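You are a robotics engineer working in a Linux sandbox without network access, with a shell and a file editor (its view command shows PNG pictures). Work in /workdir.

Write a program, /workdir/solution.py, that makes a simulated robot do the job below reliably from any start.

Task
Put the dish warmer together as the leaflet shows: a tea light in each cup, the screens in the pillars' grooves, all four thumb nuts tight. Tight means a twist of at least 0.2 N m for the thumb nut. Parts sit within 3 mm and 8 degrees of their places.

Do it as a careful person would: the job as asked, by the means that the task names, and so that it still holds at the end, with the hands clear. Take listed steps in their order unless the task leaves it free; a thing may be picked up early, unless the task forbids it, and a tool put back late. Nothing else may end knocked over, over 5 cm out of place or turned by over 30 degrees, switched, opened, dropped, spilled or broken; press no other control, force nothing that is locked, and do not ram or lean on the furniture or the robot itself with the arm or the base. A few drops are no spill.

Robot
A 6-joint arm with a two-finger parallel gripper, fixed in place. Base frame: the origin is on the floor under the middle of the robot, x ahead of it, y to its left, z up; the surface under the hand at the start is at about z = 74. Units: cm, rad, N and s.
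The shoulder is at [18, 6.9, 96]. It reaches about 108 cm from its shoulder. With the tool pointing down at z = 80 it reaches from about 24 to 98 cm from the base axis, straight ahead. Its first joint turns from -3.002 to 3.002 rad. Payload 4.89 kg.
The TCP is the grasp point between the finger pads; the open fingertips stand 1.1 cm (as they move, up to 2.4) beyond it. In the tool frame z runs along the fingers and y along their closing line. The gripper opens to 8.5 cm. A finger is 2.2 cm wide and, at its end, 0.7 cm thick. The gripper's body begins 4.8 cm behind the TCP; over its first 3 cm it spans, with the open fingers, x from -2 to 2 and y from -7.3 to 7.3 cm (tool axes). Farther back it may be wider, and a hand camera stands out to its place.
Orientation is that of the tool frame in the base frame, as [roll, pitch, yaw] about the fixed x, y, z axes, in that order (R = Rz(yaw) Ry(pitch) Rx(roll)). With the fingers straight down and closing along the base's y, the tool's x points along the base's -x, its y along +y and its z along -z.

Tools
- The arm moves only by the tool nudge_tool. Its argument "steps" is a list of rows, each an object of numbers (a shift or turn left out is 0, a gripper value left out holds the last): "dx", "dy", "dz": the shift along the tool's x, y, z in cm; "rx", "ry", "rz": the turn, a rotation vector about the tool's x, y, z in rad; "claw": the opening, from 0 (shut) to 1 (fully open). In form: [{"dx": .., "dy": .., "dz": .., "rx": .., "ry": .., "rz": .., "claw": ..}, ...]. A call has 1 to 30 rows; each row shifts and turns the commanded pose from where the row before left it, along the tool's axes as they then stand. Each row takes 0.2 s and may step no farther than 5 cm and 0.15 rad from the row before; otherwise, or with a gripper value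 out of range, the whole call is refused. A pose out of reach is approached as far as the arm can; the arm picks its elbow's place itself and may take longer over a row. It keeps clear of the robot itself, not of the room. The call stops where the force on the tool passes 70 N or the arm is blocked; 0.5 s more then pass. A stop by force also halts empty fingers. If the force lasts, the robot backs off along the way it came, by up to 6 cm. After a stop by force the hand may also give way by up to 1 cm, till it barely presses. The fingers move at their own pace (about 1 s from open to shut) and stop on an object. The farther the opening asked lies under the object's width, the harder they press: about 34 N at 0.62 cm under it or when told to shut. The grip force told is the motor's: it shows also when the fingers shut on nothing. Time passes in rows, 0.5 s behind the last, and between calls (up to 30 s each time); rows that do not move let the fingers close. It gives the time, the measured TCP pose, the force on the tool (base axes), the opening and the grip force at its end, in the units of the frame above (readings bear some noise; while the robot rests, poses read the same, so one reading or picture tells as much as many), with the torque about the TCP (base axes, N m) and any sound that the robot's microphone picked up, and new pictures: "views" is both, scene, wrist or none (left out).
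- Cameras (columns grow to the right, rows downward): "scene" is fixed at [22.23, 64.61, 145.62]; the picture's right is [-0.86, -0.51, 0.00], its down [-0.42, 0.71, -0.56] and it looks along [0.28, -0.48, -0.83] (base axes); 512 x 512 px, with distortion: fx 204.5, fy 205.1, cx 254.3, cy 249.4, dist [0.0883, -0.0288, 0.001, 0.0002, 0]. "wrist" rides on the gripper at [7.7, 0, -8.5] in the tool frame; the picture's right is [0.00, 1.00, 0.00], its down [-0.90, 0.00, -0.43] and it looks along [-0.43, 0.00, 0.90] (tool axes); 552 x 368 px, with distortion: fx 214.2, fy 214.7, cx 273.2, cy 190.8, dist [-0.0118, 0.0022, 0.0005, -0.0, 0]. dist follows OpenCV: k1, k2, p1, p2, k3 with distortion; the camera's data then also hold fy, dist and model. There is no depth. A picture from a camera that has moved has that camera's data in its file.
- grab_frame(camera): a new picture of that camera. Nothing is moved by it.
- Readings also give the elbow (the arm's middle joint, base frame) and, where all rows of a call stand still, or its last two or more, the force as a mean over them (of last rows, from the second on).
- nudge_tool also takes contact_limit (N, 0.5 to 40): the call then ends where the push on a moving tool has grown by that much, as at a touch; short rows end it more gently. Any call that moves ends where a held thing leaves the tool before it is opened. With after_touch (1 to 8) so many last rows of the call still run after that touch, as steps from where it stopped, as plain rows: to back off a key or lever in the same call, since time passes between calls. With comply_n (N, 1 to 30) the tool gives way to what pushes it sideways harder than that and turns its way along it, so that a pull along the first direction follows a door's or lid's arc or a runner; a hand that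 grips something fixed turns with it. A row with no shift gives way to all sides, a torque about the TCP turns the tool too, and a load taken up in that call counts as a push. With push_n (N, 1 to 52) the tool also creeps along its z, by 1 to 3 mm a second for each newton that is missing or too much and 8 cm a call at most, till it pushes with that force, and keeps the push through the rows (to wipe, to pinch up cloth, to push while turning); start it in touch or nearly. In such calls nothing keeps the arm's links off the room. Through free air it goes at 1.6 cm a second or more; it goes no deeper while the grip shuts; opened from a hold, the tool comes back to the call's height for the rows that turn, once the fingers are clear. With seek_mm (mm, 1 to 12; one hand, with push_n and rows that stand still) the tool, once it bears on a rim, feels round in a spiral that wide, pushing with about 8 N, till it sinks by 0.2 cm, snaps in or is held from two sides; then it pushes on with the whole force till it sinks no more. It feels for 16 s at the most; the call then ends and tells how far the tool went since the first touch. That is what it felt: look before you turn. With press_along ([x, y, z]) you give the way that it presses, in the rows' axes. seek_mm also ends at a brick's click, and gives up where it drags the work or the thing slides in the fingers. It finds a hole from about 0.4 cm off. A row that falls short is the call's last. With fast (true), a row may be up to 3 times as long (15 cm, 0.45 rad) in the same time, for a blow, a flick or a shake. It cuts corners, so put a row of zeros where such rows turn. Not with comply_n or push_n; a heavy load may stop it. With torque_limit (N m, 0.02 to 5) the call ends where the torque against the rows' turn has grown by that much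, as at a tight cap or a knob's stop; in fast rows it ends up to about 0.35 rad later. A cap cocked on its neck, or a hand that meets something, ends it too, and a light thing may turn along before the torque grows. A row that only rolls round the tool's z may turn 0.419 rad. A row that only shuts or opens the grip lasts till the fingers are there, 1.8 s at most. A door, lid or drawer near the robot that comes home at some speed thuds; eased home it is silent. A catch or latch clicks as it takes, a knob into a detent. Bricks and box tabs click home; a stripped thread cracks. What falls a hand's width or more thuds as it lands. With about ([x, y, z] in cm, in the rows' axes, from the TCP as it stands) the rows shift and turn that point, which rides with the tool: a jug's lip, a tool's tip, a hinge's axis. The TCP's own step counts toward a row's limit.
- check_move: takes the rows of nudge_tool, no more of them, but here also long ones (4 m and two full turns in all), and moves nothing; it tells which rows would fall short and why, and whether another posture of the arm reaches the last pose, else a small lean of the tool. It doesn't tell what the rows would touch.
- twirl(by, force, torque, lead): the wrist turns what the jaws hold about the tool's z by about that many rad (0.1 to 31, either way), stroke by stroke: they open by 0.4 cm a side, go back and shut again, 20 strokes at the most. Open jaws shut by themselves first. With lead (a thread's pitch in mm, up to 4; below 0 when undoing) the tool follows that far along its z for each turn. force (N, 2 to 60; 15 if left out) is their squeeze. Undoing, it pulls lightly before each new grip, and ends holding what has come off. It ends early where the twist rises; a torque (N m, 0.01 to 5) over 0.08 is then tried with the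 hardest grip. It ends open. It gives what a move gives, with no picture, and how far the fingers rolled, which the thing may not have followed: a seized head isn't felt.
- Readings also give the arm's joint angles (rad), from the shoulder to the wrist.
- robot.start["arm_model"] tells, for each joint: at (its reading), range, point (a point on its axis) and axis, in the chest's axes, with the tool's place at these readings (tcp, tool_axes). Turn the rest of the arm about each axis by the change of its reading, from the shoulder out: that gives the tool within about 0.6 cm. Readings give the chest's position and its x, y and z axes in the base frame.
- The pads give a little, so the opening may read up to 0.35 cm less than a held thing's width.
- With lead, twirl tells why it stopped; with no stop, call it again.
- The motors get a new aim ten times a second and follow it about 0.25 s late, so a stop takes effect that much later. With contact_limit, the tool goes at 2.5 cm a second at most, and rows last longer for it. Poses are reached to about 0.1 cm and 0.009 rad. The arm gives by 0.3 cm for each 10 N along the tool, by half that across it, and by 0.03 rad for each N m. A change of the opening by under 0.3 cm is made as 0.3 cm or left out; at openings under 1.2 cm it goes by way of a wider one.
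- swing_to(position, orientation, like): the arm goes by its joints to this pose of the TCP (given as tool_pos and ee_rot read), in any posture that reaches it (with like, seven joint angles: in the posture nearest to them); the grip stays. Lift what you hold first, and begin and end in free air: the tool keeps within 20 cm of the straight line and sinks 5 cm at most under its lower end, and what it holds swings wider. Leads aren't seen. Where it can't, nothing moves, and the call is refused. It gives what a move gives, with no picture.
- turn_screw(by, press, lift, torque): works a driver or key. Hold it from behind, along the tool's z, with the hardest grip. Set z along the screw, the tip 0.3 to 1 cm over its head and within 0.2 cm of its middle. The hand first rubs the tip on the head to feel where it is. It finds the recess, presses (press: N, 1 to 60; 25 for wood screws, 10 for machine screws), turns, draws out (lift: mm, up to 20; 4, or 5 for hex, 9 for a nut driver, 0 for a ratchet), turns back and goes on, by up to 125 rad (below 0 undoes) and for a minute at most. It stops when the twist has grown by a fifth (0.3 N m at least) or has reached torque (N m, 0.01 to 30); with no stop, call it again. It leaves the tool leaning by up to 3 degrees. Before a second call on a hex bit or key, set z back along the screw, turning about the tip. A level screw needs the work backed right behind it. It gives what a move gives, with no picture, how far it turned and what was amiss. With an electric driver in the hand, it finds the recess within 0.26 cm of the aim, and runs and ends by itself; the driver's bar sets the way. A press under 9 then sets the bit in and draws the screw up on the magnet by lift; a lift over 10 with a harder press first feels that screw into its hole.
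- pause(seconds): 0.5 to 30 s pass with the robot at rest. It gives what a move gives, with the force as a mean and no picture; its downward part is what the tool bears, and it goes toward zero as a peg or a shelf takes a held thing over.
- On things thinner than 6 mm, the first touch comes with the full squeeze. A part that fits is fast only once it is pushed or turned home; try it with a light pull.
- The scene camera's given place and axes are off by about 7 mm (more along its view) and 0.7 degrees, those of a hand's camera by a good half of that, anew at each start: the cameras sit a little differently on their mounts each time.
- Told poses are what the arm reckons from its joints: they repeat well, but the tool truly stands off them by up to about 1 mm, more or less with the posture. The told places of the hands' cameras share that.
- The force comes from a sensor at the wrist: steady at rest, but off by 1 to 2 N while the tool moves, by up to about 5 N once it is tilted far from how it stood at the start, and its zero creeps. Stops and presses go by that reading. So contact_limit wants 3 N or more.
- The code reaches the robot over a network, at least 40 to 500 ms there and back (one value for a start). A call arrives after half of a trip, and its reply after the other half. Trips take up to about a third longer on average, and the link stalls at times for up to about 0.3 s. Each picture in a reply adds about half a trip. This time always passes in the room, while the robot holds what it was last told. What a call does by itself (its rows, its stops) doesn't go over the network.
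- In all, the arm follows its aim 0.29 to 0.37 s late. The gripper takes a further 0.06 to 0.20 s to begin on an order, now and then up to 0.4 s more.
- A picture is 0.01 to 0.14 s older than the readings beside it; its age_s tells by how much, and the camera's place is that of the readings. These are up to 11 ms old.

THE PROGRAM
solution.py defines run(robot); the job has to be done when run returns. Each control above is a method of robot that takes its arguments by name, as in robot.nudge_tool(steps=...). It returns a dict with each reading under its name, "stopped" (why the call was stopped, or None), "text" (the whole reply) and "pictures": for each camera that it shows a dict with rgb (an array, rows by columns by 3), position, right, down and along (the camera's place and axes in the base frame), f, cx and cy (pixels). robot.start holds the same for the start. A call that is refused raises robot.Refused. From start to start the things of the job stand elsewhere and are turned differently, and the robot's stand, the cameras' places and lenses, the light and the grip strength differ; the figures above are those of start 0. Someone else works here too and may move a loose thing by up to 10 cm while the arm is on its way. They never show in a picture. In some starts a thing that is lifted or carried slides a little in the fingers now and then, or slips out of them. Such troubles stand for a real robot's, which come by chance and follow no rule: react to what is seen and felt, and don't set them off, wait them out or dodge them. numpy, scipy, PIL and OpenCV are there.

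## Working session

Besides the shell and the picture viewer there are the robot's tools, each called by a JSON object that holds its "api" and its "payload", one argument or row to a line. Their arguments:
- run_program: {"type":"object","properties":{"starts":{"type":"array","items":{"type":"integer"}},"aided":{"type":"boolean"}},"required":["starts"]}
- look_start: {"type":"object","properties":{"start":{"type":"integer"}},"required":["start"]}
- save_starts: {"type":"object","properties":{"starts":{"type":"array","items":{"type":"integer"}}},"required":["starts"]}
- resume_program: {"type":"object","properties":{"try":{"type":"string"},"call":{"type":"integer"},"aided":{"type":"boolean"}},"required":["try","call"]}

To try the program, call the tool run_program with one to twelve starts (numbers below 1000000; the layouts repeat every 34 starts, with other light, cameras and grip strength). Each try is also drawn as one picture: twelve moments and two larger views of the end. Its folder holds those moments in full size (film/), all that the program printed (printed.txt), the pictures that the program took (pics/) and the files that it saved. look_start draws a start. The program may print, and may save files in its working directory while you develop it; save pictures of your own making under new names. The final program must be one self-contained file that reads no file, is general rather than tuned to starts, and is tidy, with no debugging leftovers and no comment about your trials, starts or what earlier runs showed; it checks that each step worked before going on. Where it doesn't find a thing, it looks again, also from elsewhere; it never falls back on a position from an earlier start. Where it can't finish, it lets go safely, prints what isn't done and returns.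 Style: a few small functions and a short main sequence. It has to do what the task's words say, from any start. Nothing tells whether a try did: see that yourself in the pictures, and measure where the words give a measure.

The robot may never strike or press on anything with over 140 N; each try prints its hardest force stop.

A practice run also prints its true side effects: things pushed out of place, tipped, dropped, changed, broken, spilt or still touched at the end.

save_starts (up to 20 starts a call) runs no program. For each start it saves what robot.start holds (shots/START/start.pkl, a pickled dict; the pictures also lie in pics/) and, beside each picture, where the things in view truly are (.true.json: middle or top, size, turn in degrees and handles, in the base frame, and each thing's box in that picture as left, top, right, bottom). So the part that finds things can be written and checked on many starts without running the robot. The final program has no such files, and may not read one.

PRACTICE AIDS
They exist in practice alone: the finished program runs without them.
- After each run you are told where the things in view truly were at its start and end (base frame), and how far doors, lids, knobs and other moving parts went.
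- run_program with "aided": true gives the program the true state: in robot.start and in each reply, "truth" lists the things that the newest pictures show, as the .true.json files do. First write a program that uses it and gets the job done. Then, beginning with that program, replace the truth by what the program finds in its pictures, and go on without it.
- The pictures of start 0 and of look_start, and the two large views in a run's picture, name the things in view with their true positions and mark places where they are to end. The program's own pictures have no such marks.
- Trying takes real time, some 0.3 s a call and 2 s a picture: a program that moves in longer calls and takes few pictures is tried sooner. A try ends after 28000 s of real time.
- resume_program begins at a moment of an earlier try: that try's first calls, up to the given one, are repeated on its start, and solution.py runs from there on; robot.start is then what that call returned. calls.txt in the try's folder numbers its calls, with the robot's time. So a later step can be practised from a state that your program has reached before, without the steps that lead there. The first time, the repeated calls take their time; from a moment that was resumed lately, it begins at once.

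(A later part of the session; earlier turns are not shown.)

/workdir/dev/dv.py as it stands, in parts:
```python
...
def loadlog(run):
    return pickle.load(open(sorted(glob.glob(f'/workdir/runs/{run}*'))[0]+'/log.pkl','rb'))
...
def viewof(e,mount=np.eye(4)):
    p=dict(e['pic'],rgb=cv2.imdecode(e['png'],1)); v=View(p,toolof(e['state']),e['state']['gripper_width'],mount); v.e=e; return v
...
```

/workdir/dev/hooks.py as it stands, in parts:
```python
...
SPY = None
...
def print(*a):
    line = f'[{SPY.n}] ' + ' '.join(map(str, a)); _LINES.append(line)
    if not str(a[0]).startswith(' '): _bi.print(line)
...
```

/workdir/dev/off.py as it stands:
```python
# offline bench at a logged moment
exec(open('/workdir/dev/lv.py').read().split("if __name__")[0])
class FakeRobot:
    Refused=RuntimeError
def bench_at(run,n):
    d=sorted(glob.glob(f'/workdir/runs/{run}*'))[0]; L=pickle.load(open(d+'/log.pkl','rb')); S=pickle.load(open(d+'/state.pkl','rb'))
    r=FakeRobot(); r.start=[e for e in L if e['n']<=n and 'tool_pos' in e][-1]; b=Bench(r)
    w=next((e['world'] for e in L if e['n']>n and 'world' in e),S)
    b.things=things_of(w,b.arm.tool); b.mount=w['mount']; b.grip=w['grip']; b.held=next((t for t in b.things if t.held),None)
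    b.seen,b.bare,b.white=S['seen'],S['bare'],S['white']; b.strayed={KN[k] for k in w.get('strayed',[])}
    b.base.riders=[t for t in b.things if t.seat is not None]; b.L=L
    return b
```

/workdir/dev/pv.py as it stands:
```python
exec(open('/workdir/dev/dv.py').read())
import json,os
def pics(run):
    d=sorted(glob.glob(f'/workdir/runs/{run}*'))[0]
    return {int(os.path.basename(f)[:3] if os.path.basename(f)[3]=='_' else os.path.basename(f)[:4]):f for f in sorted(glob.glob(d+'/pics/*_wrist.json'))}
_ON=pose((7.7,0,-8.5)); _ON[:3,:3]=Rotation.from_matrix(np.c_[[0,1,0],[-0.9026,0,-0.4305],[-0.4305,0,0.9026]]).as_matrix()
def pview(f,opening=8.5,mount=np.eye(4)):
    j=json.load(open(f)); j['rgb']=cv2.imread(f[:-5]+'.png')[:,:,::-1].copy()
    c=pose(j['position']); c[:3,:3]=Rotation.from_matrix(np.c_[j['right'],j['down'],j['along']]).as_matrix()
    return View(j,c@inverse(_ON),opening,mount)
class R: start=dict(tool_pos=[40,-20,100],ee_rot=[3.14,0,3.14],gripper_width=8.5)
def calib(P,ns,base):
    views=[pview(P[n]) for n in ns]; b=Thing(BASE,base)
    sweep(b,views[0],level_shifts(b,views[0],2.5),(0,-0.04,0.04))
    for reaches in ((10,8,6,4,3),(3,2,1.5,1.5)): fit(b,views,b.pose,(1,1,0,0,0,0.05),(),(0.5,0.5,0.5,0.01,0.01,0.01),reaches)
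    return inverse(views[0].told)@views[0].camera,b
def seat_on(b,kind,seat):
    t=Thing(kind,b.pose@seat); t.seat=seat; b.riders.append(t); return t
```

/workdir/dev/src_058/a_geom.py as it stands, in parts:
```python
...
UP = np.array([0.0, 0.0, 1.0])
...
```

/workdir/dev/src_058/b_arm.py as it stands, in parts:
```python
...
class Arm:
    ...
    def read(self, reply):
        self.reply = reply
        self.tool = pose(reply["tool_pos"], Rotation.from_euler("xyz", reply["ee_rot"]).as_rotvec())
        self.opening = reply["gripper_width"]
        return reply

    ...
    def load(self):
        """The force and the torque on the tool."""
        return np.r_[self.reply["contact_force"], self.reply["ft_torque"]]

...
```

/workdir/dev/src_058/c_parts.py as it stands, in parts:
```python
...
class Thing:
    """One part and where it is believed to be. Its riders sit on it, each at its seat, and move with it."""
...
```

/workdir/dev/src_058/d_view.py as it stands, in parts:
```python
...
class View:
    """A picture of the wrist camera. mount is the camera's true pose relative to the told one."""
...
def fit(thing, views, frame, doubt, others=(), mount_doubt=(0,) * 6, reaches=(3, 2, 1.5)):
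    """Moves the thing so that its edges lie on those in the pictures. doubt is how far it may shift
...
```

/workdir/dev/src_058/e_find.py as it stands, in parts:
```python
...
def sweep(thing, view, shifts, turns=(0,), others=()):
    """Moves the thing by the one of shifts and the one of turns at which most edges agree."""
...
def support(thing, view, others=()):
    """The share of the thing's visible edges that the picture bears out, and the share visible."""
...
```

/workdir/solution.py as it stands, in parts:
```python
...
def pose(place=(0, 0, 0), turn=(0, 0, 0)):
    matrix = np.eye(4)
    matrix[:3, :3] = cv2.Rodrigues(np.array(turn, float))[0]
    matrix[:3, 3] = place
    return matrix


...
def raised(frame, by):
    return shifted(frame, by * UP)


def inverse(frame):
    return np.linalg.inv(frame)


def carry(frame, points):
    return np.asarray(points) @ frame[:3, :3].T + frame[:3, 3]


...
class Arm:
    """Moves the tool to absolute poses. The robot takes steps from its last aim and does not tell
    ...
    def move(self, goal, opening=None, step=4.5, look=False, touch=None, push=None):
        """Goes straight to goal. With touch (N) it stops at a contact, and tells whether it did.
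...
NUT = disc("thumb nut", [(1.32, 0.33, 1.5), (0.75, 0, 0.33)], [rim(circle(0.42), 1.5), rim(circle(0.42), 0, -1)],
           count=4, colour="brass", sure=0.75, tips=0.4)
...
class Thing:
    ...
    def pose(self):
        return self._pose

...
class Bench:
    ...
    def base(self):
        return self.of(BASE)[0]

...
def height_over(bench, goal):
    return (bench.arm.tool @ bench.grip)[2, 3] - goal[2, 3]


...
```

View /workdir/dev/out/a.jpg

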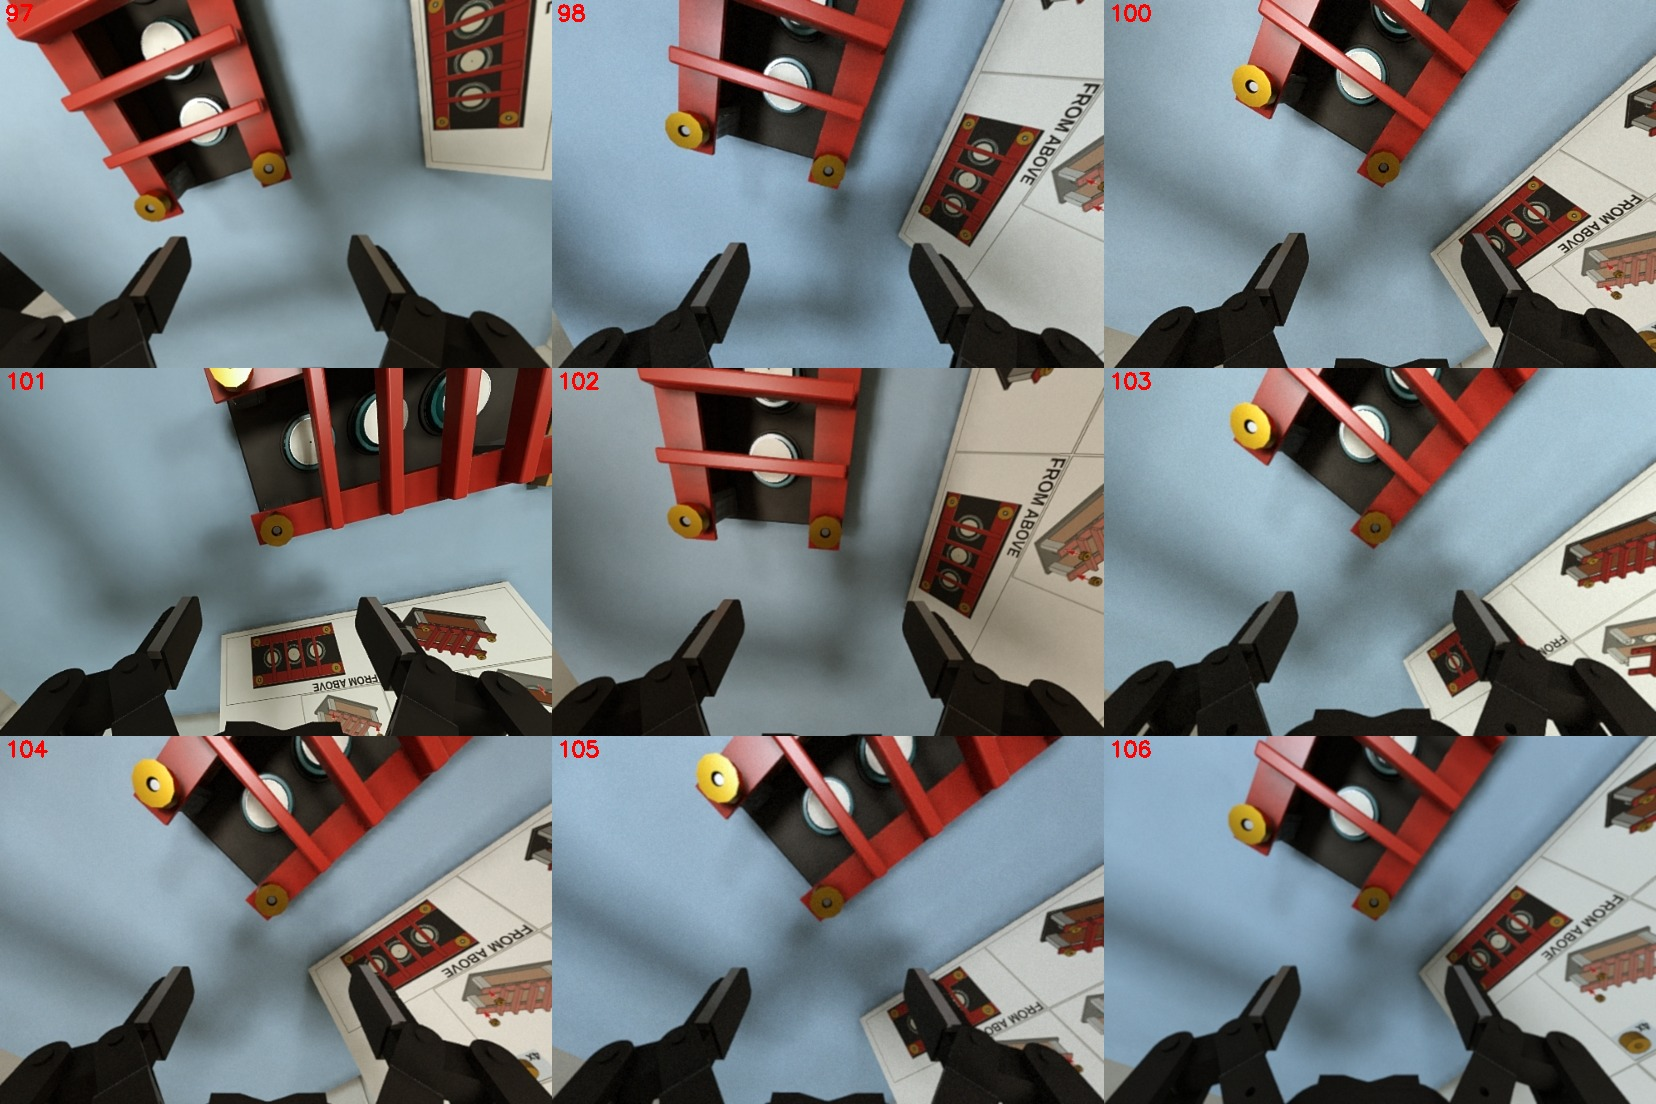

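View /workdir/dev/out/b.jpg

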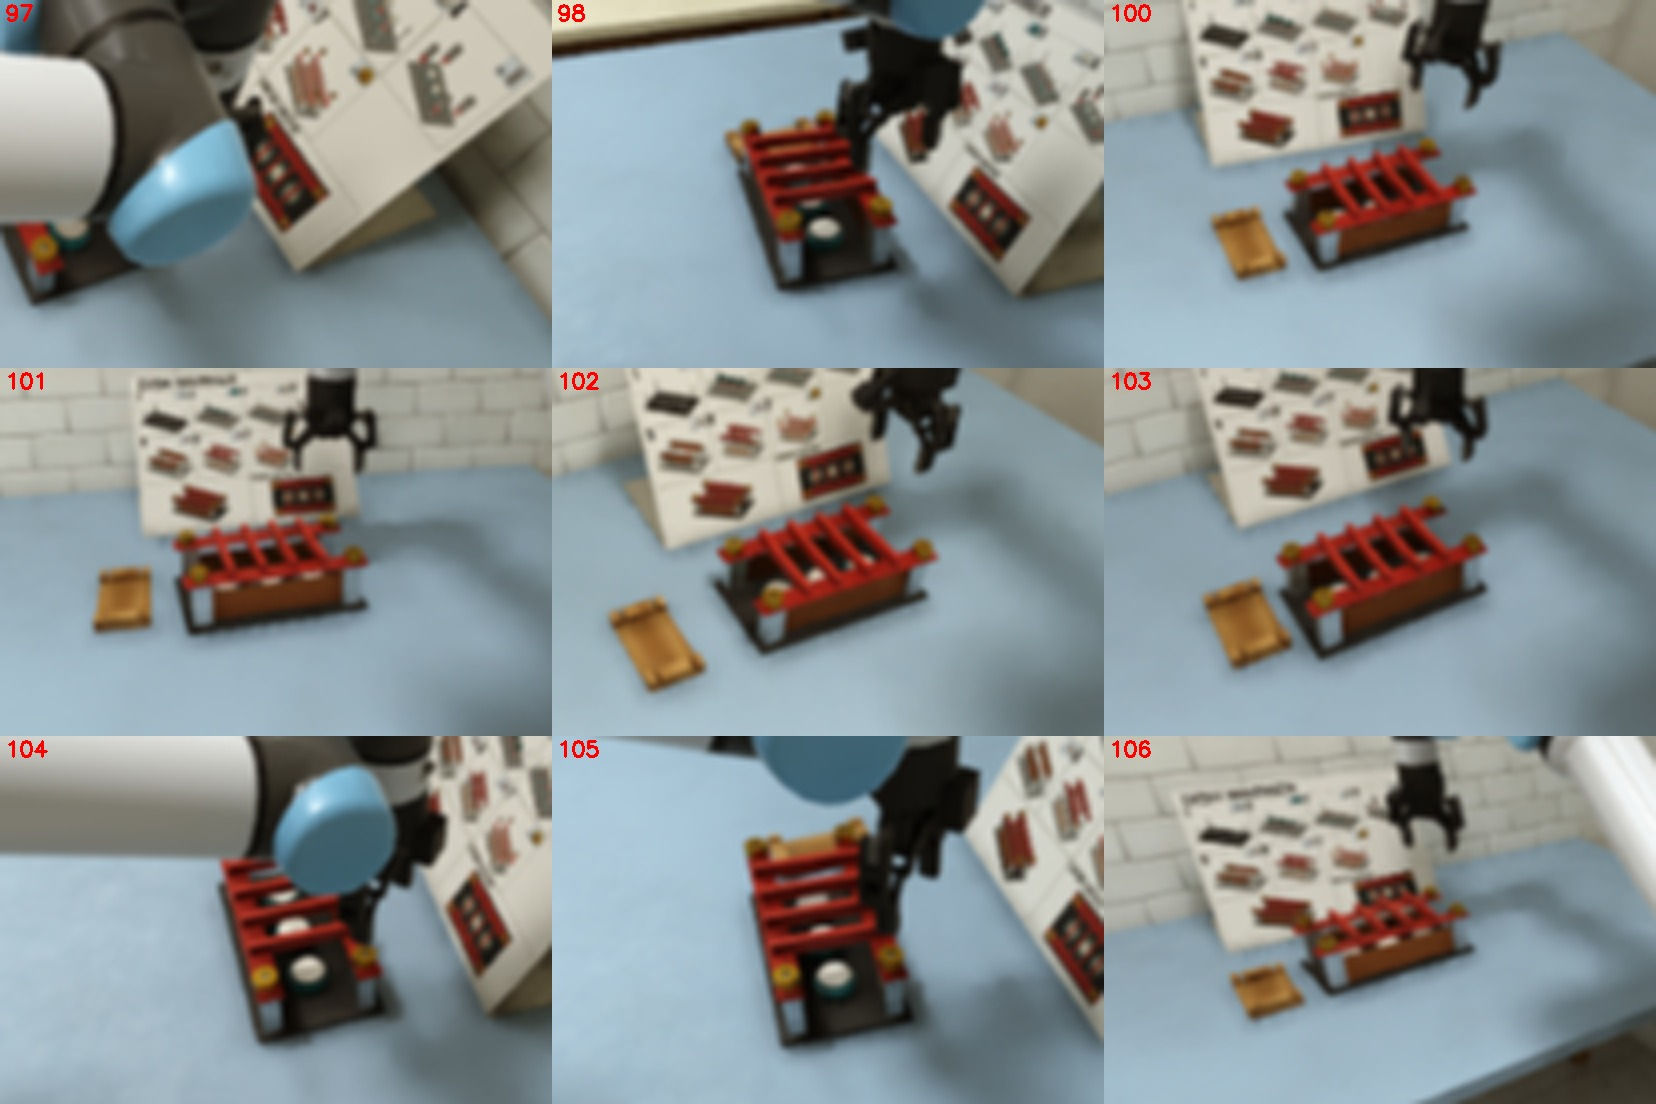

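```bash
cd /workdir && python - <<'E'
import cv2,glob,numpy as np
ims=[]
for s in (97,104):
    F=sorted(glob.glob(f'runs/058_start{s}/pics/*_wrist.png'))
    for f in (F[-10],F[-4],F[-3]):
        a=cv2.imread(f); cv2.putText(a,f'{s} {f[-13:-10]}',(5,20),0,0.7,(0,0,255),2); ims.append(a)
cv2.imwrite('dev/out/a.jpg',np.vstack([np.hstack(ims[i:i+3]) for i in (0,3)]),[1,92])
E
cat > dev/exp_nut.py <<'E'

_next_step = next_step
NUTS = []
def next_step(bench):
    if len(NUTS) >= 2: return None
    return _next_step(bench)
_put_nut = put_nut
def put_nut(bench, seat):
    NUTS.append(1); _put_nut(bench, seat)
_lower2 = lower
def lower(bench, goal, height, touch=None):
    r = _lower2(bench, goal, height, touch)
    if bench.held.kind is NUT and touch:
        o = SPY.grab_frame(camera='wrist'); now = bench.arm.tool @ bench.grip
        T = lambda n: [t for t in o.get('truth', []) if t['name'] == n]
        s = sorted(T('thumb nut'), key=lambda t: math.dist(t['centre'][:2], now[:2, 3]))[:1]
        b = inverse(bench.base.pose)
        print('nut aim', (b @ goal)[:2, 3].round(2), 'now', carry(b @ now, NUT.middle).round(2), 'truth', [(carry(b, t['centre']).round(2), t['foot_top_z']) for t in s], 'base', [carry(b, t['centre']).round(2) for t in T('warmer base')], round(height_over(bench, goal), 2), bench.arm.reply['contact_force'], bench.arm.reply['ft_torque'], bench.arm.opening)
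    return r
E
cat dev/src/*.py dev/hooks.py dev/exp_nut.py > solution.py; python -c "import solution"; rm -rf __pycache__; grep -h "lower thumb nut" runs/0[2-5]*/lines.txt | awk '{for(i=1;i<=NF;i++) if($i=="->") print $(i-1), $(i+1)}' | sort -k2 -n | uniq -c | tr '\n' ';' | cut -c1-1500
```

```text
      1 0.4 0.4;      1 0.4 0.43;      1 0.4 0.48;      1 0.4 0.53;      1 0.1 0.6;      2 0.4 0.61;      1 0.1 0.62;      2 0.4 0.64;      1 0.4 0.68;      4 0.4 0.69;      3 0.1 0.7;      1 0.4 0.7;      2 0.1 0.71;      5 0.4 0.71;      3 0.1 0.72;      9 0.4 0.72;      6 0.1 0.73;     11 0.4 0.73;      6 0.1 0.74;     20 0.4 0.74;      6 0.1 0.75;     15 0.4 0.75;      8 0.1 0.76;     14 0.4 0.76;      2 0.1 0.77;     11 0.4 0.77;      1 0.1 0.78;      5 0.4 0.78;      1 0.1 0.79;      3 0.4 0.79;      1 0.4 0.82;      1 0.4 0.84;      1 0.4 0.85;      1 0.1 0.86;      1 0.4 0.86;      3 0.4 0.88;      1 0.1 0.9;      1 0.4 0.91;      2 0.4 0.93;      1 0.4 0.95;      1 0.4 0.96;      3 0.4 0.97;      1 0.1 1.0;      1 0.4 1.0;      1 0.4 1.01;      1 0.4 1.02;      1 0.4 1.03;      1 0.1 1.04;      1 0.4 1.04;      2 0.4 1.05;      1 0.4 1.06;      2 0.1 1.07;      2 0.4 1.07;      2 0.1 1.09;      4 0.4 1.09;      1 0.4 1.1;      1 0.1 1.11;      3 0.4 1.12;      1 0.1 1.14;      1 0.4 1.14;      2 0.1 1.15;      2 0.4 1.15;      2 0.1 1.16;      7 0.4 1.16;      1 0.1 1.17;      5 0.4 1.17;      4 0.4 1.18;      1 0.1 1.19;      2 0.4 1.19;      2 0.4 1.24;
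```

View /workdir/dev/out/a.jpg

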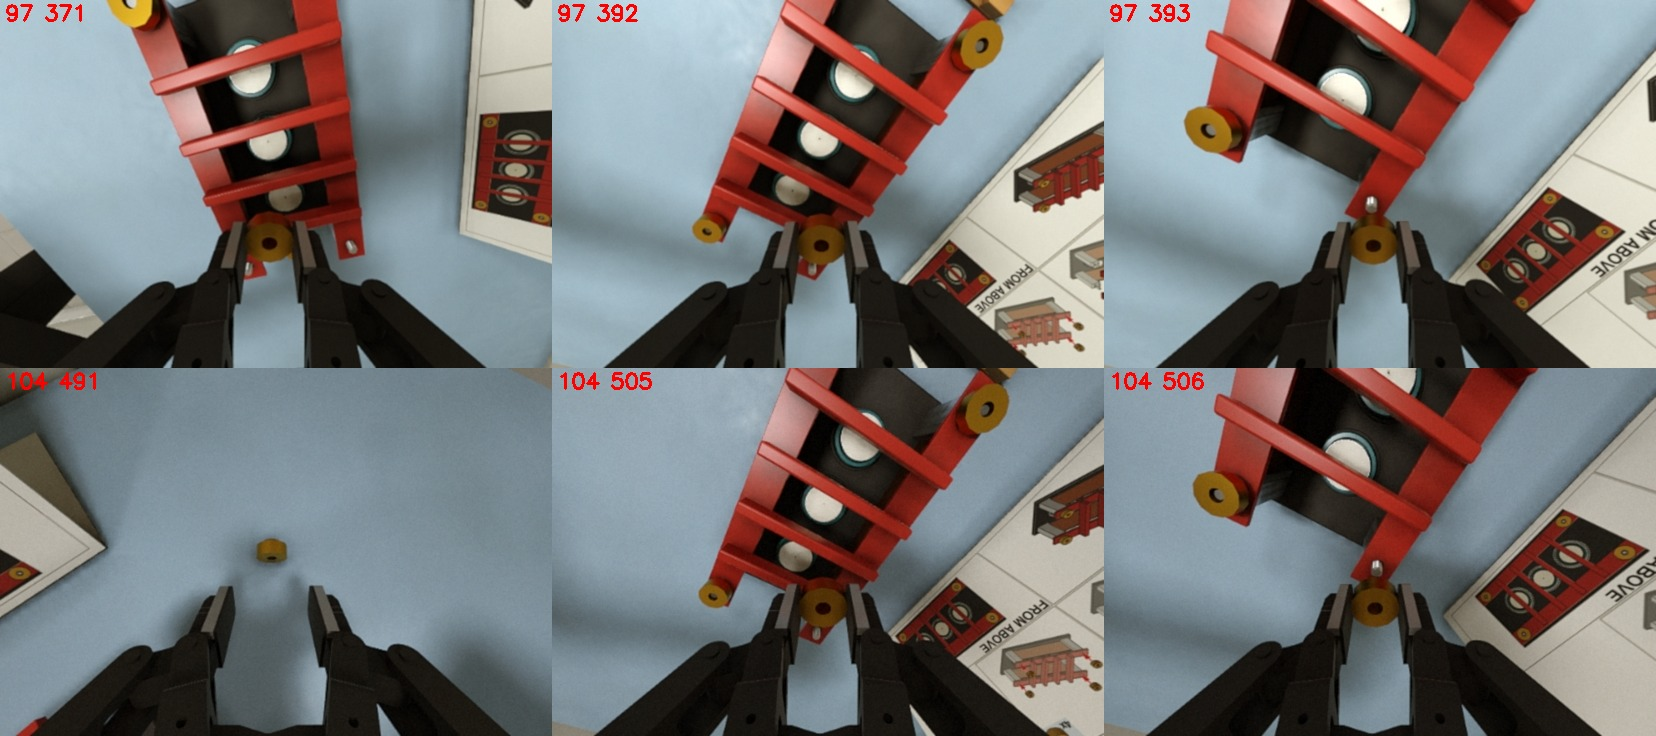

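{"api": "run_program", "payload": {
  "starts": [99],
  "aided": true
}}

```text
start 99: the program ran to its end; ended at 1000 s after 303 calls; force stops 0; side effects: none; picture: runs/059_start99/film.png
truly, at the start (base frame, cm): warmer base middle [49.8, 27.2, 78.5], turned -1.0 degrees; candle cup middle [73.5, -3.9, 74.7], turned 63.0 degrees; tea light middle [71.0, 16.6, 74.9], turned 49.0 degrees; candle cup middle [45.3, 13.0, 74.7], turned -123.0 degrees; tea light middle [63.7, 11.4, 74.9], turned -109.0 degrees; candle cup middle [66.4, 4.8, 74.7], turned 95.0 degrees; tea light middle [68.3, -15.6, 74.9], turned 83.0 degrees; grooved pillar middle [78.4, 13.8, 77.1], turned -47.0 degrees; grooved pillar middle [68.7, 32.7, 77.1], turned 80.0 degrees; grooved pillar middle [73.9, 28.6, 77.1], turned 96.0 degrees; grooved pillar middle [57.7, -4.9, 77.1], turned 59.0 degrees; wind screen middle [64.0, 49.0, 76.9], turned 0.0 degrees; wind screen middle [64.0, 44.0, 76.9], turned 0.0 degrees; top grate middle [70.3, 69.0, 75.1], turned -161.0 degrees; thumb nut middle [38.0, 13.8, 74.7], turned 10.0 degrees; thumb nut middle [39.5, -4.9, 74.7], turned 120.0 degrees
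truly, at the end (base frame, cm): warmer base middle [49.8, 27.2, 78.5], turned -1.0 degrees; candle cup middle [43.0, 27.4, 75.9], turned -148.0 degrees; tea light middle [43.0, 27.5, 76.6], turned -176.0 degrees; candle cup middle [49.9, 27.2, 75.9], turned 123.0 degrees; tea light middle [49.8, 27.2, 76.6], turned 77.0 degrees; grooved pillar middle [61.1, 32.5, 78.3], turned 178.0 degrees; grooved pillar middle [38.8, 33.0, 78.3], turned -1.0 degrees; grooved pillar middle [38.6, 22.0, 78.3], turned -1.0 degrees; wind screen middle [49.7, 21.7, 77.5], turned -1.0 degrees; wind screen middle [50.0, 32.7, 77.5], turned -1.0 degrees; top grate middle [49.9, 27.2, 82.5], turned 179.0 degrees; thumb nut middle [38.0, 13.8, 74.7], turned 10.0 degrees; thumb nut middle [39.5, -4.9, 74.7], turned 120.0 degrees; thumb nut middle [38.2, 22.0, 82.6], turned 59.0 degrees; thumb nut middle [38.5, 33.0, 82.6], turned 120.0 degrees
[275] nut aim [11.5  5.5] now [11.53  5.48  9.38] truth [(array([11.52, 13.69,  0.7 ]), [74.0, 75.5])] base [array([-0.01,  0.06,  4.5 ])] 0.73 [0.0, 0.7, 1.6] [-0.04, 0.04, 0.06] 2.68
[296] nut aim [11.5 -5.5] now [11.54 -5.56  9.38] truth [(array([11.5 , 13.65,  0.7 ]), [74.0, 75.5])] base [array([-0.  , -0.01,  4.5 ])] 0.73 [-0.5, 0.3, 1.8] [-0.03, -0.03, 0.05] 2.68
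[303] Not in place: 2 x thumb nut
cpu 38 seated 15
```

```bash
cd /workdir && cat > dev/exp_res_nut.py <<'E'

import pickle
def run(robot):
    arm = Arm(robot); out = []
    def note(tag):
        o = robot.grab_frame(camera='wrist'); r = arm.reply
        s = sorted([t for t in o.get('truth', []) if t['name'] == 'thumb nut'], key=lambda t: math.dist(t['centre'], arm.tool[:3, 3]))[:1]
        print(tag, arm.tool[:3, 3].round(2), arm.tool[:3, 2].round(3), r['contact_force'], r['ft_torque'], r['gripper_width'], r['grasp_force'], r['stopped'], s)
        out.append((tag, o['pictures']['wrist'], arm.tool.copy(), arm.opening, o.get('truth')))
        pickle.dump(out, open('res.pkl', 'wb'))
    print(robot.start.get('text', '')[:600])
    note('start')
    here = arm.aim.copy()
    for d in ((0.4, 0, 0), (-0.4, 0, 0), (0, 0.4, 0), (0, -0.4, 0)):
        met = arm.move(here @ pose(d), step=1, touch=3); note(f'side {d} {met}')
        arm.move(here)
    arm.move(raised(here, 1)); note('up1')
    arm.move(raised(here, 3)); note('up3')
E
cat dev/src/*.py dev/exp_res_nut.py > solution.py; python -c "import solution"; rm -rf __pycache__
```

```text
(no output)
```

{"api": "resume_program", "payload": {
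  "try": "058_start99",
  "call": 324,
  "aided": true
}}

```text
start 99: the program ran to its end; ended at 854 s after 17 calls; force stops 0; side effects: dw nut3 is still touched; picture: runs/060_start99/film.png
truly, at the start (base frame, cm): warmer base middle [49.8, 27.2, 78.5], turned -1.0 degrees; candle cup middle [73.5, -3.9, 74.7], turned 63.0 degrees; tea light middle [71.0, 16.6, 74.9], turned 49.0 degrees; candle cup middle [45.3, 13.0, 74.7], turned -123.0 degrees; tea light middle [63.7, 11.4, 74.9], turned -109.0 degrees; candle cup middle [66.4, 4.8, 74.7], turned 95.0 degrees; tea light middle [68.3, -15.6, 74.9], turned 83.0 degrees; grooved pillar middle [78.4, 13.8, 77.1], turned -47.0 degrees; grooved pillar middle [68.7, 32.7, 77.1], turned 80.0 degrees; grooved pillar middle [73.9, 28.6, 77.1], turned 96.0 degrees; grooved pillar middle [57.7, -4.9, 77.1], turned 59.0 degrees; wind screen middle [64.0, 49.0, 76.9], turned 0.0 degrees; wind screen middle [64.0, 44.0, 76.9], turned 0.0 degrees; top grate middle [70.3, 69.0, 75.1], turned -161.0 degrees; thumb nut middle [38.0, 13.8, 74.7], turned 10.0 degrees; thumb nut middle [39.5, -4.9, 74.7], turned 120.0 degrees
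truly, at the end (base frame, cm): warmer base middle [49.8, 27.2, 78.5], turned -1.0 degrees; candle cup middle [43.0, 27.3, 75.9], turned -148.0 degrees; tea light middle [43.1, 27.4, 76.6], turned -174.0 degrees; tea light middle [56.5, 27.1, 76.6], turned -155.0 degrees; candle cup middle [49.9, 27.2, 75.9], turned 123.0 degrees; tea light middle [49.9, 27.2, 76.6], turned 80.0 degrees; grooved pillar middle [61.0, 32.5, 78.3], turned 178.0 degrees; grooved pillar middle [38.9, 33.0, 78.3], turned 0.0 degrees; grooved pillar middle [38.6, 21.9, 78.3], turned -1.0 degrees; wind screen middle [49.7, 21.8, 77.5], turned -1.0 degrees; wind screen middle [50.0, 32.8, 77.5], turned -1.0 degrees; top grate middle [49.9, 27.2, 82.5], turned 179.0 degrees; thumb nut middle [38.0, 13.8, 74.7], turned 10.0 degrees; thumb nut middle [39.5, -4.9, 74.7], turned 120.0 degrees; thumb nut middle [38.2, 22.0, 82.6], turned 60.0 degrees; thumb nut middle [38.5, 33.0, 86.7], turned 119.0 degrees
: [0.492, 0.171, 0.0, 2.208, 2.379, 1.569, -1.84]
elbow: [12.1, 4.11, 137.89]
joints allow a turn about the tool's z of: [4.887, -1.222]
chest position: [0.03, 0.02, 96.0]
chest axes: [[1.0, 0.0, 0.0], [0.0, 1.0, 0.0], [0.0, 0.0, 1.0]]
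stopped in row 2: the force on the tool changed by as much as was asked; the commanded pose now lies on the row's line, as far along as the tool got
start [38.67 32.79 85.28] [-0.003  0.    -1.   ] [-1.4, -0.3, -0.4] [0.02, -0.12, 0.01] 2.59 23.9 stopped in row 2: the force on the tool changed by as much as was asked; the commanded pose now lies on the row's line, as far along as the tool got [{'name': 'thumb nut', 'centre': [38.0, 13.8, 74.7], 'size': [2.7, 2.7, 1.5], 'yaw': 10.0, 'tilt': 0, 'foot_top_z': [74.0, 75.5]}]
side (0.4, 0, 0) False [38.94 32.46 85.58] [-0.004  0.002 -1.   ] [0.4, 0.5, 0.4] [-0.06, 0.07, 0.0] 2.59 23.5 None [{'name': 'thumb nut', 'centre': [38.0, 13.8, 74.7], 'size': [2.7, 2.7, 1.5], 'yaw': 10.0, 'tilt': 0, 'foot_top_z': [74.0, 75.5]}]
side (-0.4, 0, 0) False [38.42 33.05 85.51] [-0.003  0.    -1.   ] [1.3, -0.6, 2.6] [0.01, 0.06, 0.01] 2.59 23.4 None [{'name': 'thumb nut', 'centre': [38.0, 13.8, 74.7], 'size': [2.7, 2.7, 1.5], 'yaw': 10.0, 'tilt': 0, 'foot_top_z': [74.0, 75.5]}]
side (0, 0.4, 0) True [38.6  32.74 85.4 ] [-0.003  0.003 -1.   ] [0.4, 0.8, 0.3] [-0.06, 0.07, 0.02] 2.59 24.3 stopped in row 1: the force on the tool changed by as much as was asked; the commanded pose now lies on the row's line, as far along as the tool got [{'name': 'thumb nut', 'centre': [38.0, 13.8, 74.7], 'size': [2.7, 2.7, 1.5], 'yaw': 10.0, 'tilt': 0, 'foot_top_z': [74.0, 75.5]}]
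side (0, -0.4, 0) True [38.65 32.84 85.36] [ 0.005 -0.003 -1.   ] [-0.4, -0.2, 0.7] [-0.04, 0.06, 0.02] 2.59 23.8 stopped in row 1: the force on the tool changed by as much as was asked; the commanded pose now lies on the row's line, as far along as the tool got [{'name': 'thumb nut', 'centre': [38.0, 13.8, 74.7], 'size': [2.7, 2.7, 1.5], 'yaw': 10.0, 'tilt': 0, 'foot_top_z': [74.0, 75.5]}]
up1 [38.65 32.83 86.33] [-0.002  0.003 -1.   ] [0.7, 0.4, 0.1] [-0.03, 0.11, 0.0] 2.59 24.2 None [{'name': 'thumb nut', 'centre': [38.0, 13.8, 74.7], 'size': [2.7, 2.7, 1.5], 'yaw': 10.0, 'tilt': 0, 'foot_top_z': [74.0, 75.5]}]
up3 [38.66 32.84 88.34] [-0.002  0.003 -1.   ] [0.8, 0.5, 0.5] [-0.06, 0.09, 0.0] 2.59 23.7 None [{'name': 'thumb nut', 'centre': [38.0, 13.8, 74.7], 'size': [2.7, 2.7, 1.5], 'yaw': 10.0, 'tilt': 0, 'foot_top_z': [74.0, 75.5]}]
```

```bash
cd /workdir && python - <<'E'
import pickle,cv2,numpy as np,json,glob
out=pickle.load(open('runs/060_start99/res.pkl','rb'))
ims=[]
def crop(a,t):
    a=cv2.resize(a[180:290,215:335],None,fx=3.4,fy=3.4,interpolation=cv2.INTER_CUBIC); a=np.uint8(255*(a/255.)**0.7); cv2.putText(a,t[:24],(5,20),0,0.6,(0,0,255),2); return a
for n in (348,352): ims.append(crop(cv2.imread(f'runs/058_start99/pics/{n}_wrist.png'),str(n)))
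for tag,p,T,o,tr in out:
    ims.append(crop(p['rgb'][...,::-1].copy(),tag)); print(tag,[t for t in tr if t['name']=='thumb nut' and t['centre'][2]>82.7])
ims=ims[:8]
cv2.imwrite('dev/out/a.jpg',np.vstack([np.hstack(ims[i:i+4]) for i in (0,4)]),[1,92])
E
grep -h -B3 -A8 "lower thumb nut 0.[14] -> \(0.[89]\|1\.\)" runs/04[5-7]*/lines.txt runs/05*/lines.txt | grep "lower thumb\|held\|--" | cut -c1-120 | head -80
```

```text
start []
side (0.4, 0, 0) False []
side (-0.4, 0, 0) False []
side (0, 0.4, 0) True []
side (0, -0.4, 0) True []
up1 []
up3 []
[325]     held [ 0.02 -0.01  0.  ] [ 0. -0. -0.] [0.91 0.78] at [0.02 0.03 2.87]
[328]     lower thumb nut 0.1 -> 1.0 True [-1.0, 0.0, -0.3] [-0.03, -0.11, 0.0]
[331]     lower thumb nut 0.1 -> 1.15 True [-0.4, 0.4, 0.7] [-0.02, -0.11, 0.0]
[334]     lower thumb nut 0.1 -> 0.7 True [-0.5, -0.1, 1.3] [-0.05, -0.1, 0.0]
[349]     held [-0.04 -0.   -0.01] [ 0. -0.  0.] [0.94 0.76] at [-0.04  0.06  2.82]
[350]     held [0.05 0.   0.01] [-0.    -0.001 -0.   ] [0.87 0.76] at [0.01 0.07 2.82]
[353]     lower thumb nut 0.1 -> 0.73 True [-0.5, -0.3, 0.8] [-0.03, -0.09, 0.0]
--
[294]     held [ 0.02 -0.01  0.  ] [-0.    -0.001 -0.   ] [0.9  0.76] at [0.07 0.04 2.84]
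[297]     lower thumb nut 0.1 -> 0.9 True [-1.8, 2.8, -0.3] [-0.01, -0.03, 0.0]
[300]     lower thumb nut 0.1 -> 1.14 True [-0.4, 0.4, 1.3] [-0.02, -0.06, 0.01]
[303]     lower thumb nut 0.1 -> 1.16 True [0.0, -0.1, 1.2] [0.01, -0.04, 0.0]
[306]     lower thumb nut 0.1 -> 1.11 True [-0.5, 0.8, 0.8] [-0.08, -0.03, 0.0]
[309]     lower thumb nut 0.1 -> 0.73 True [-0.5, 0.1, 1.2] [-0.03, -0.06, 0.01]
[323]     held [0.06 0.03 0.01] [ 0.    -0.001  0.   ] [0.88 0.76] at [ 0.06 -0.02  2.88]
[324]     held [-0.    0.02 -0.01] [ 0.    -0.001  0.   ] [0.89 0.79] at [0.06 0.   2.87]
[327]     lower thumb nut 0.1 -> 0.73 True [0.2, 0.0, 1.4] [0.02, -0.06, 0.01]
--
[355]     held [-0.01  0.02 -0.01] [ 0.    -0.001 -0.   ] [0.9  0.76] at [-0.05 -0.03  2.83]
[358]     lower thumb nut 0.1 -> 1.07 True [0.3, 0.7, -0.8] [0.1, 0.11, 0.01]
[361]     lower thumb nut 0.1 -> 1.19 True [0.7, -0.4, 1.2] [0.08, 0.05, 0.01]
[364]     lower thumb nut 0.1 -> 1.09 True [-1.0, -1.1, 0.5] [0.1, 0.05, 0.0]
[367]     lower thumb nut 0.1 -> 1.17 True [1.0, -0.4, 1.2] [0.06, 0.07, 0.01]
[370]     lower thumb nut 0.1 -> 0.86 True [0.9, 0.4, -0.6] [0.02, 0.03, 0.01]
[373]     lower thumb nut 0.1 -> 1.16 True [0.3, -0.5, 1.5] [0.08, 0.02, 0.0]
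[376]     lower thumb nut 0.1 -> 1.15 True [0.3, 0.2, 1.0] [-0.01, 0.02, 0.01]
[379]     lower thumb nut 0.1 -> 0.7 True [0.3, -0.6, 1.1] [0.03, 0.01, 0.0]
[393]     held [ 0.03 -0.01  0.  ] [ 0. -0.  0.] [0.83 0.74] at [-0.01 -0.03  2.8 ]
[394]     held [ 0.01 -0.02  0.  ] [ 0. -0.  0.] [0.85 0.72] at [ 0.   -0.05  2.8 ]
[397]     lower thumb nut 0.1 -> 0.72 True [0.4, -0.3, 1.7] [0.04, 0.02, 0.02]
--
[412]     held [-0.03  0.02 -0.01] [ 0. -0.  0.] [0.8  0.78] at [-0.    0.08  2.89]
[415]     lower thumb nut 0.1 -> 1.09 True [0.3, -0.8, 1.1] [0.12, 0.04, 0.01]
[418]     lower thumb nut 0.1 -> 1.07 True [0.7, -0.4, 0.8] [0.08, 0.09, 0.0]
[421]     lower thumb nut 0.1 -> 0.62 True [0.6, -0.6, 1.5] [0.05, 0.07, 0.0]
[435]     held [-0. -0.  0.] [ 0. -0.  0.] [0.83 0.78] at [-0.1   0.06  2.85]
[436]     held [ 0.   -0.01  0.  ] [ 0. -0.  0.] [0.85 0.78] at [-0.09  0.04  2.85]
[439]     lower thumb nut 0.1 -> 0.75 True [-0.3, -1.0, 1.6] [0.13, -0.03, 0.02]
--
[333]     held [ 0.01 -0.03 -0.01] [ 0.    -0.001 -0.   ] [0.88 0.76] at [ 0.02 -0.05  2.9 ]
[336]     lower thumb nut 0.1 -> 1.04 True [0.6, -1.0, -1.4] [0.13, 0.09, 0.0]
[339]     lower thumb nut 0.1 -> 0.6 True [-2.7, 0.2, -2.3] [0.16, 0.01, -0.01]
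[353]     held [-0.03  0.04 -0.01] [ 0.    -0.001 -0.   ] [0.9  0.78] at [-0.02 -0.    2.82]
[354]     held [ 0.02  0.03 -0.  ] [ 0.    -0.001 -0.   ] [0.85 0.78] at [-0.    0.03  2.81]
[357]     lower thumb nut 0.1 -> 0.73 True [0.7, -1.4, 1.1] [0.15, 0.04, 0.04]
```

View /workdir/dev/out/a.jpg

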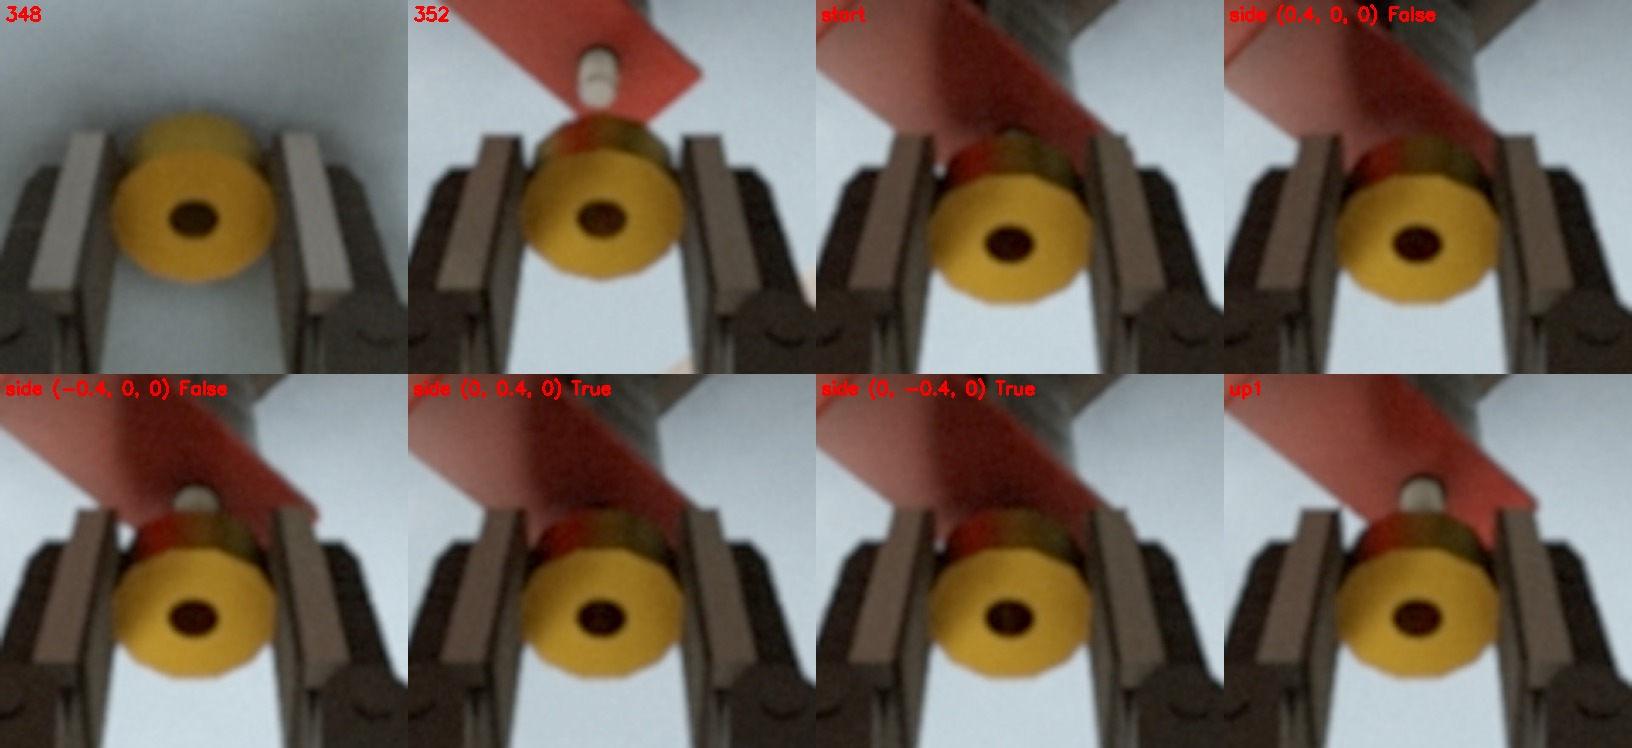

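```bash
cd /workdir && cat > /tmp/h5.py <<'E'
exec(open('/workdir/dev/off.py').read())
exec(open('/workdir/dev/pv.py').read().split("import json,os")[1].join(["import json,os",""]))
def rise(t,v):
    p=t.pose; sweep(t,v,np.outer(np.arange(0,0.9,0.05),UP)); r=t.pose[2,3]-p[2,3]; s=support(t,v)[0]; t.pose=p; return round(r,2),round(s,2)
R=[];t0=time.time()
for d in sorted(glob.glob('/workdir/runs/0[2-5]*/log.pkl'))[::-1]:
    if time.time()-t0>100: break
    L=pickle.load(open(d,'rb')); P=[e for e in L if 'png' in e and 'world' in e]
    for i,e in enumerate(P[:-1]):
        if 'put_nut' not in e['stack']: continue
        w=P[i+1]['world'] if 'bring' in e['stack'] else e['world']
        v=viewof(e,w['mount']); t=Thing(NUT,v.tool@w['grip']); t.held=True
        if not any(h and n=='thumb nut' for n,p,s,h in e['world']['things']): continue
        r=rise(t,v); R.append(r[0])
        if r[0]>0.12 or 'bring' not in e['stack']: print(d[14:25],e['n'],e['stack'][-1],r)
print(len(R),np.unique(R,return_counts=True))
# the failed try
L=loadlog('059_start99'); w=[e['world'] for e in L if 'world' in e and e['n']==296][0]; mount=w['mount']
v=pview('/workdir/runs/058_start99/pics/352_wrist.json',2.68,mount); t=Thing(NUT,v.tool@w['grip']); t.held=True
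fr=v.tool@pose((0,0,1.7)); fit(t,[v],fr,(0.15,0.08,0.02,0,0,0),(),reaches=(4,2,1.5)); g=inverse(v.tool)@t.pose; print(g[:3,3],support(t,v),rise(t,v))
for tag,p,T,o,tr in pickle.load(open('/workdir/runs/060_start99/res.pkl','rb')):
    v=View(p,T,o,mount); t.pose=T@g; print(tag,rise(t,v),round(T[2,3]-g[2,3]-81.9,2))
E
python /tmp/h5.py
```

```text
059_start99 275 lower (np.float64(0.05), np.float64(0.76))
059_start99 296 lower (np.float64(0.0), np.float64(0.86))
310 (array([0.  , 0.05]), array([249,  61]))
[-0.072 -0.005  2.79 ] (np.float64(0.8685013022785645), np.float64(0.7758620689655172)) (np.float64(0.0), np.float64(0.87))
start (np.float64(0.85), np.float64(0.35)) 0.59
side (0.4, 0, 0) False (np.float64(0.65), np.float64(0.76)) 0.89
side (-0.4, 0, 0) False (np.float64(0.7), np.float64(0.77)) 0.82
side (0, 0.4, 0) True (np.float64(0.65), np.float64(0.82)) 0.71
side (0, -0.4, 0) True (np.float64(0.7), np.float64(0.72)) 0.67
up1 (np.float64(0.7), np.float64(0.79)) 1.64
up3 (np.float64(0.65), np.float64(0.72)) 3.65
```

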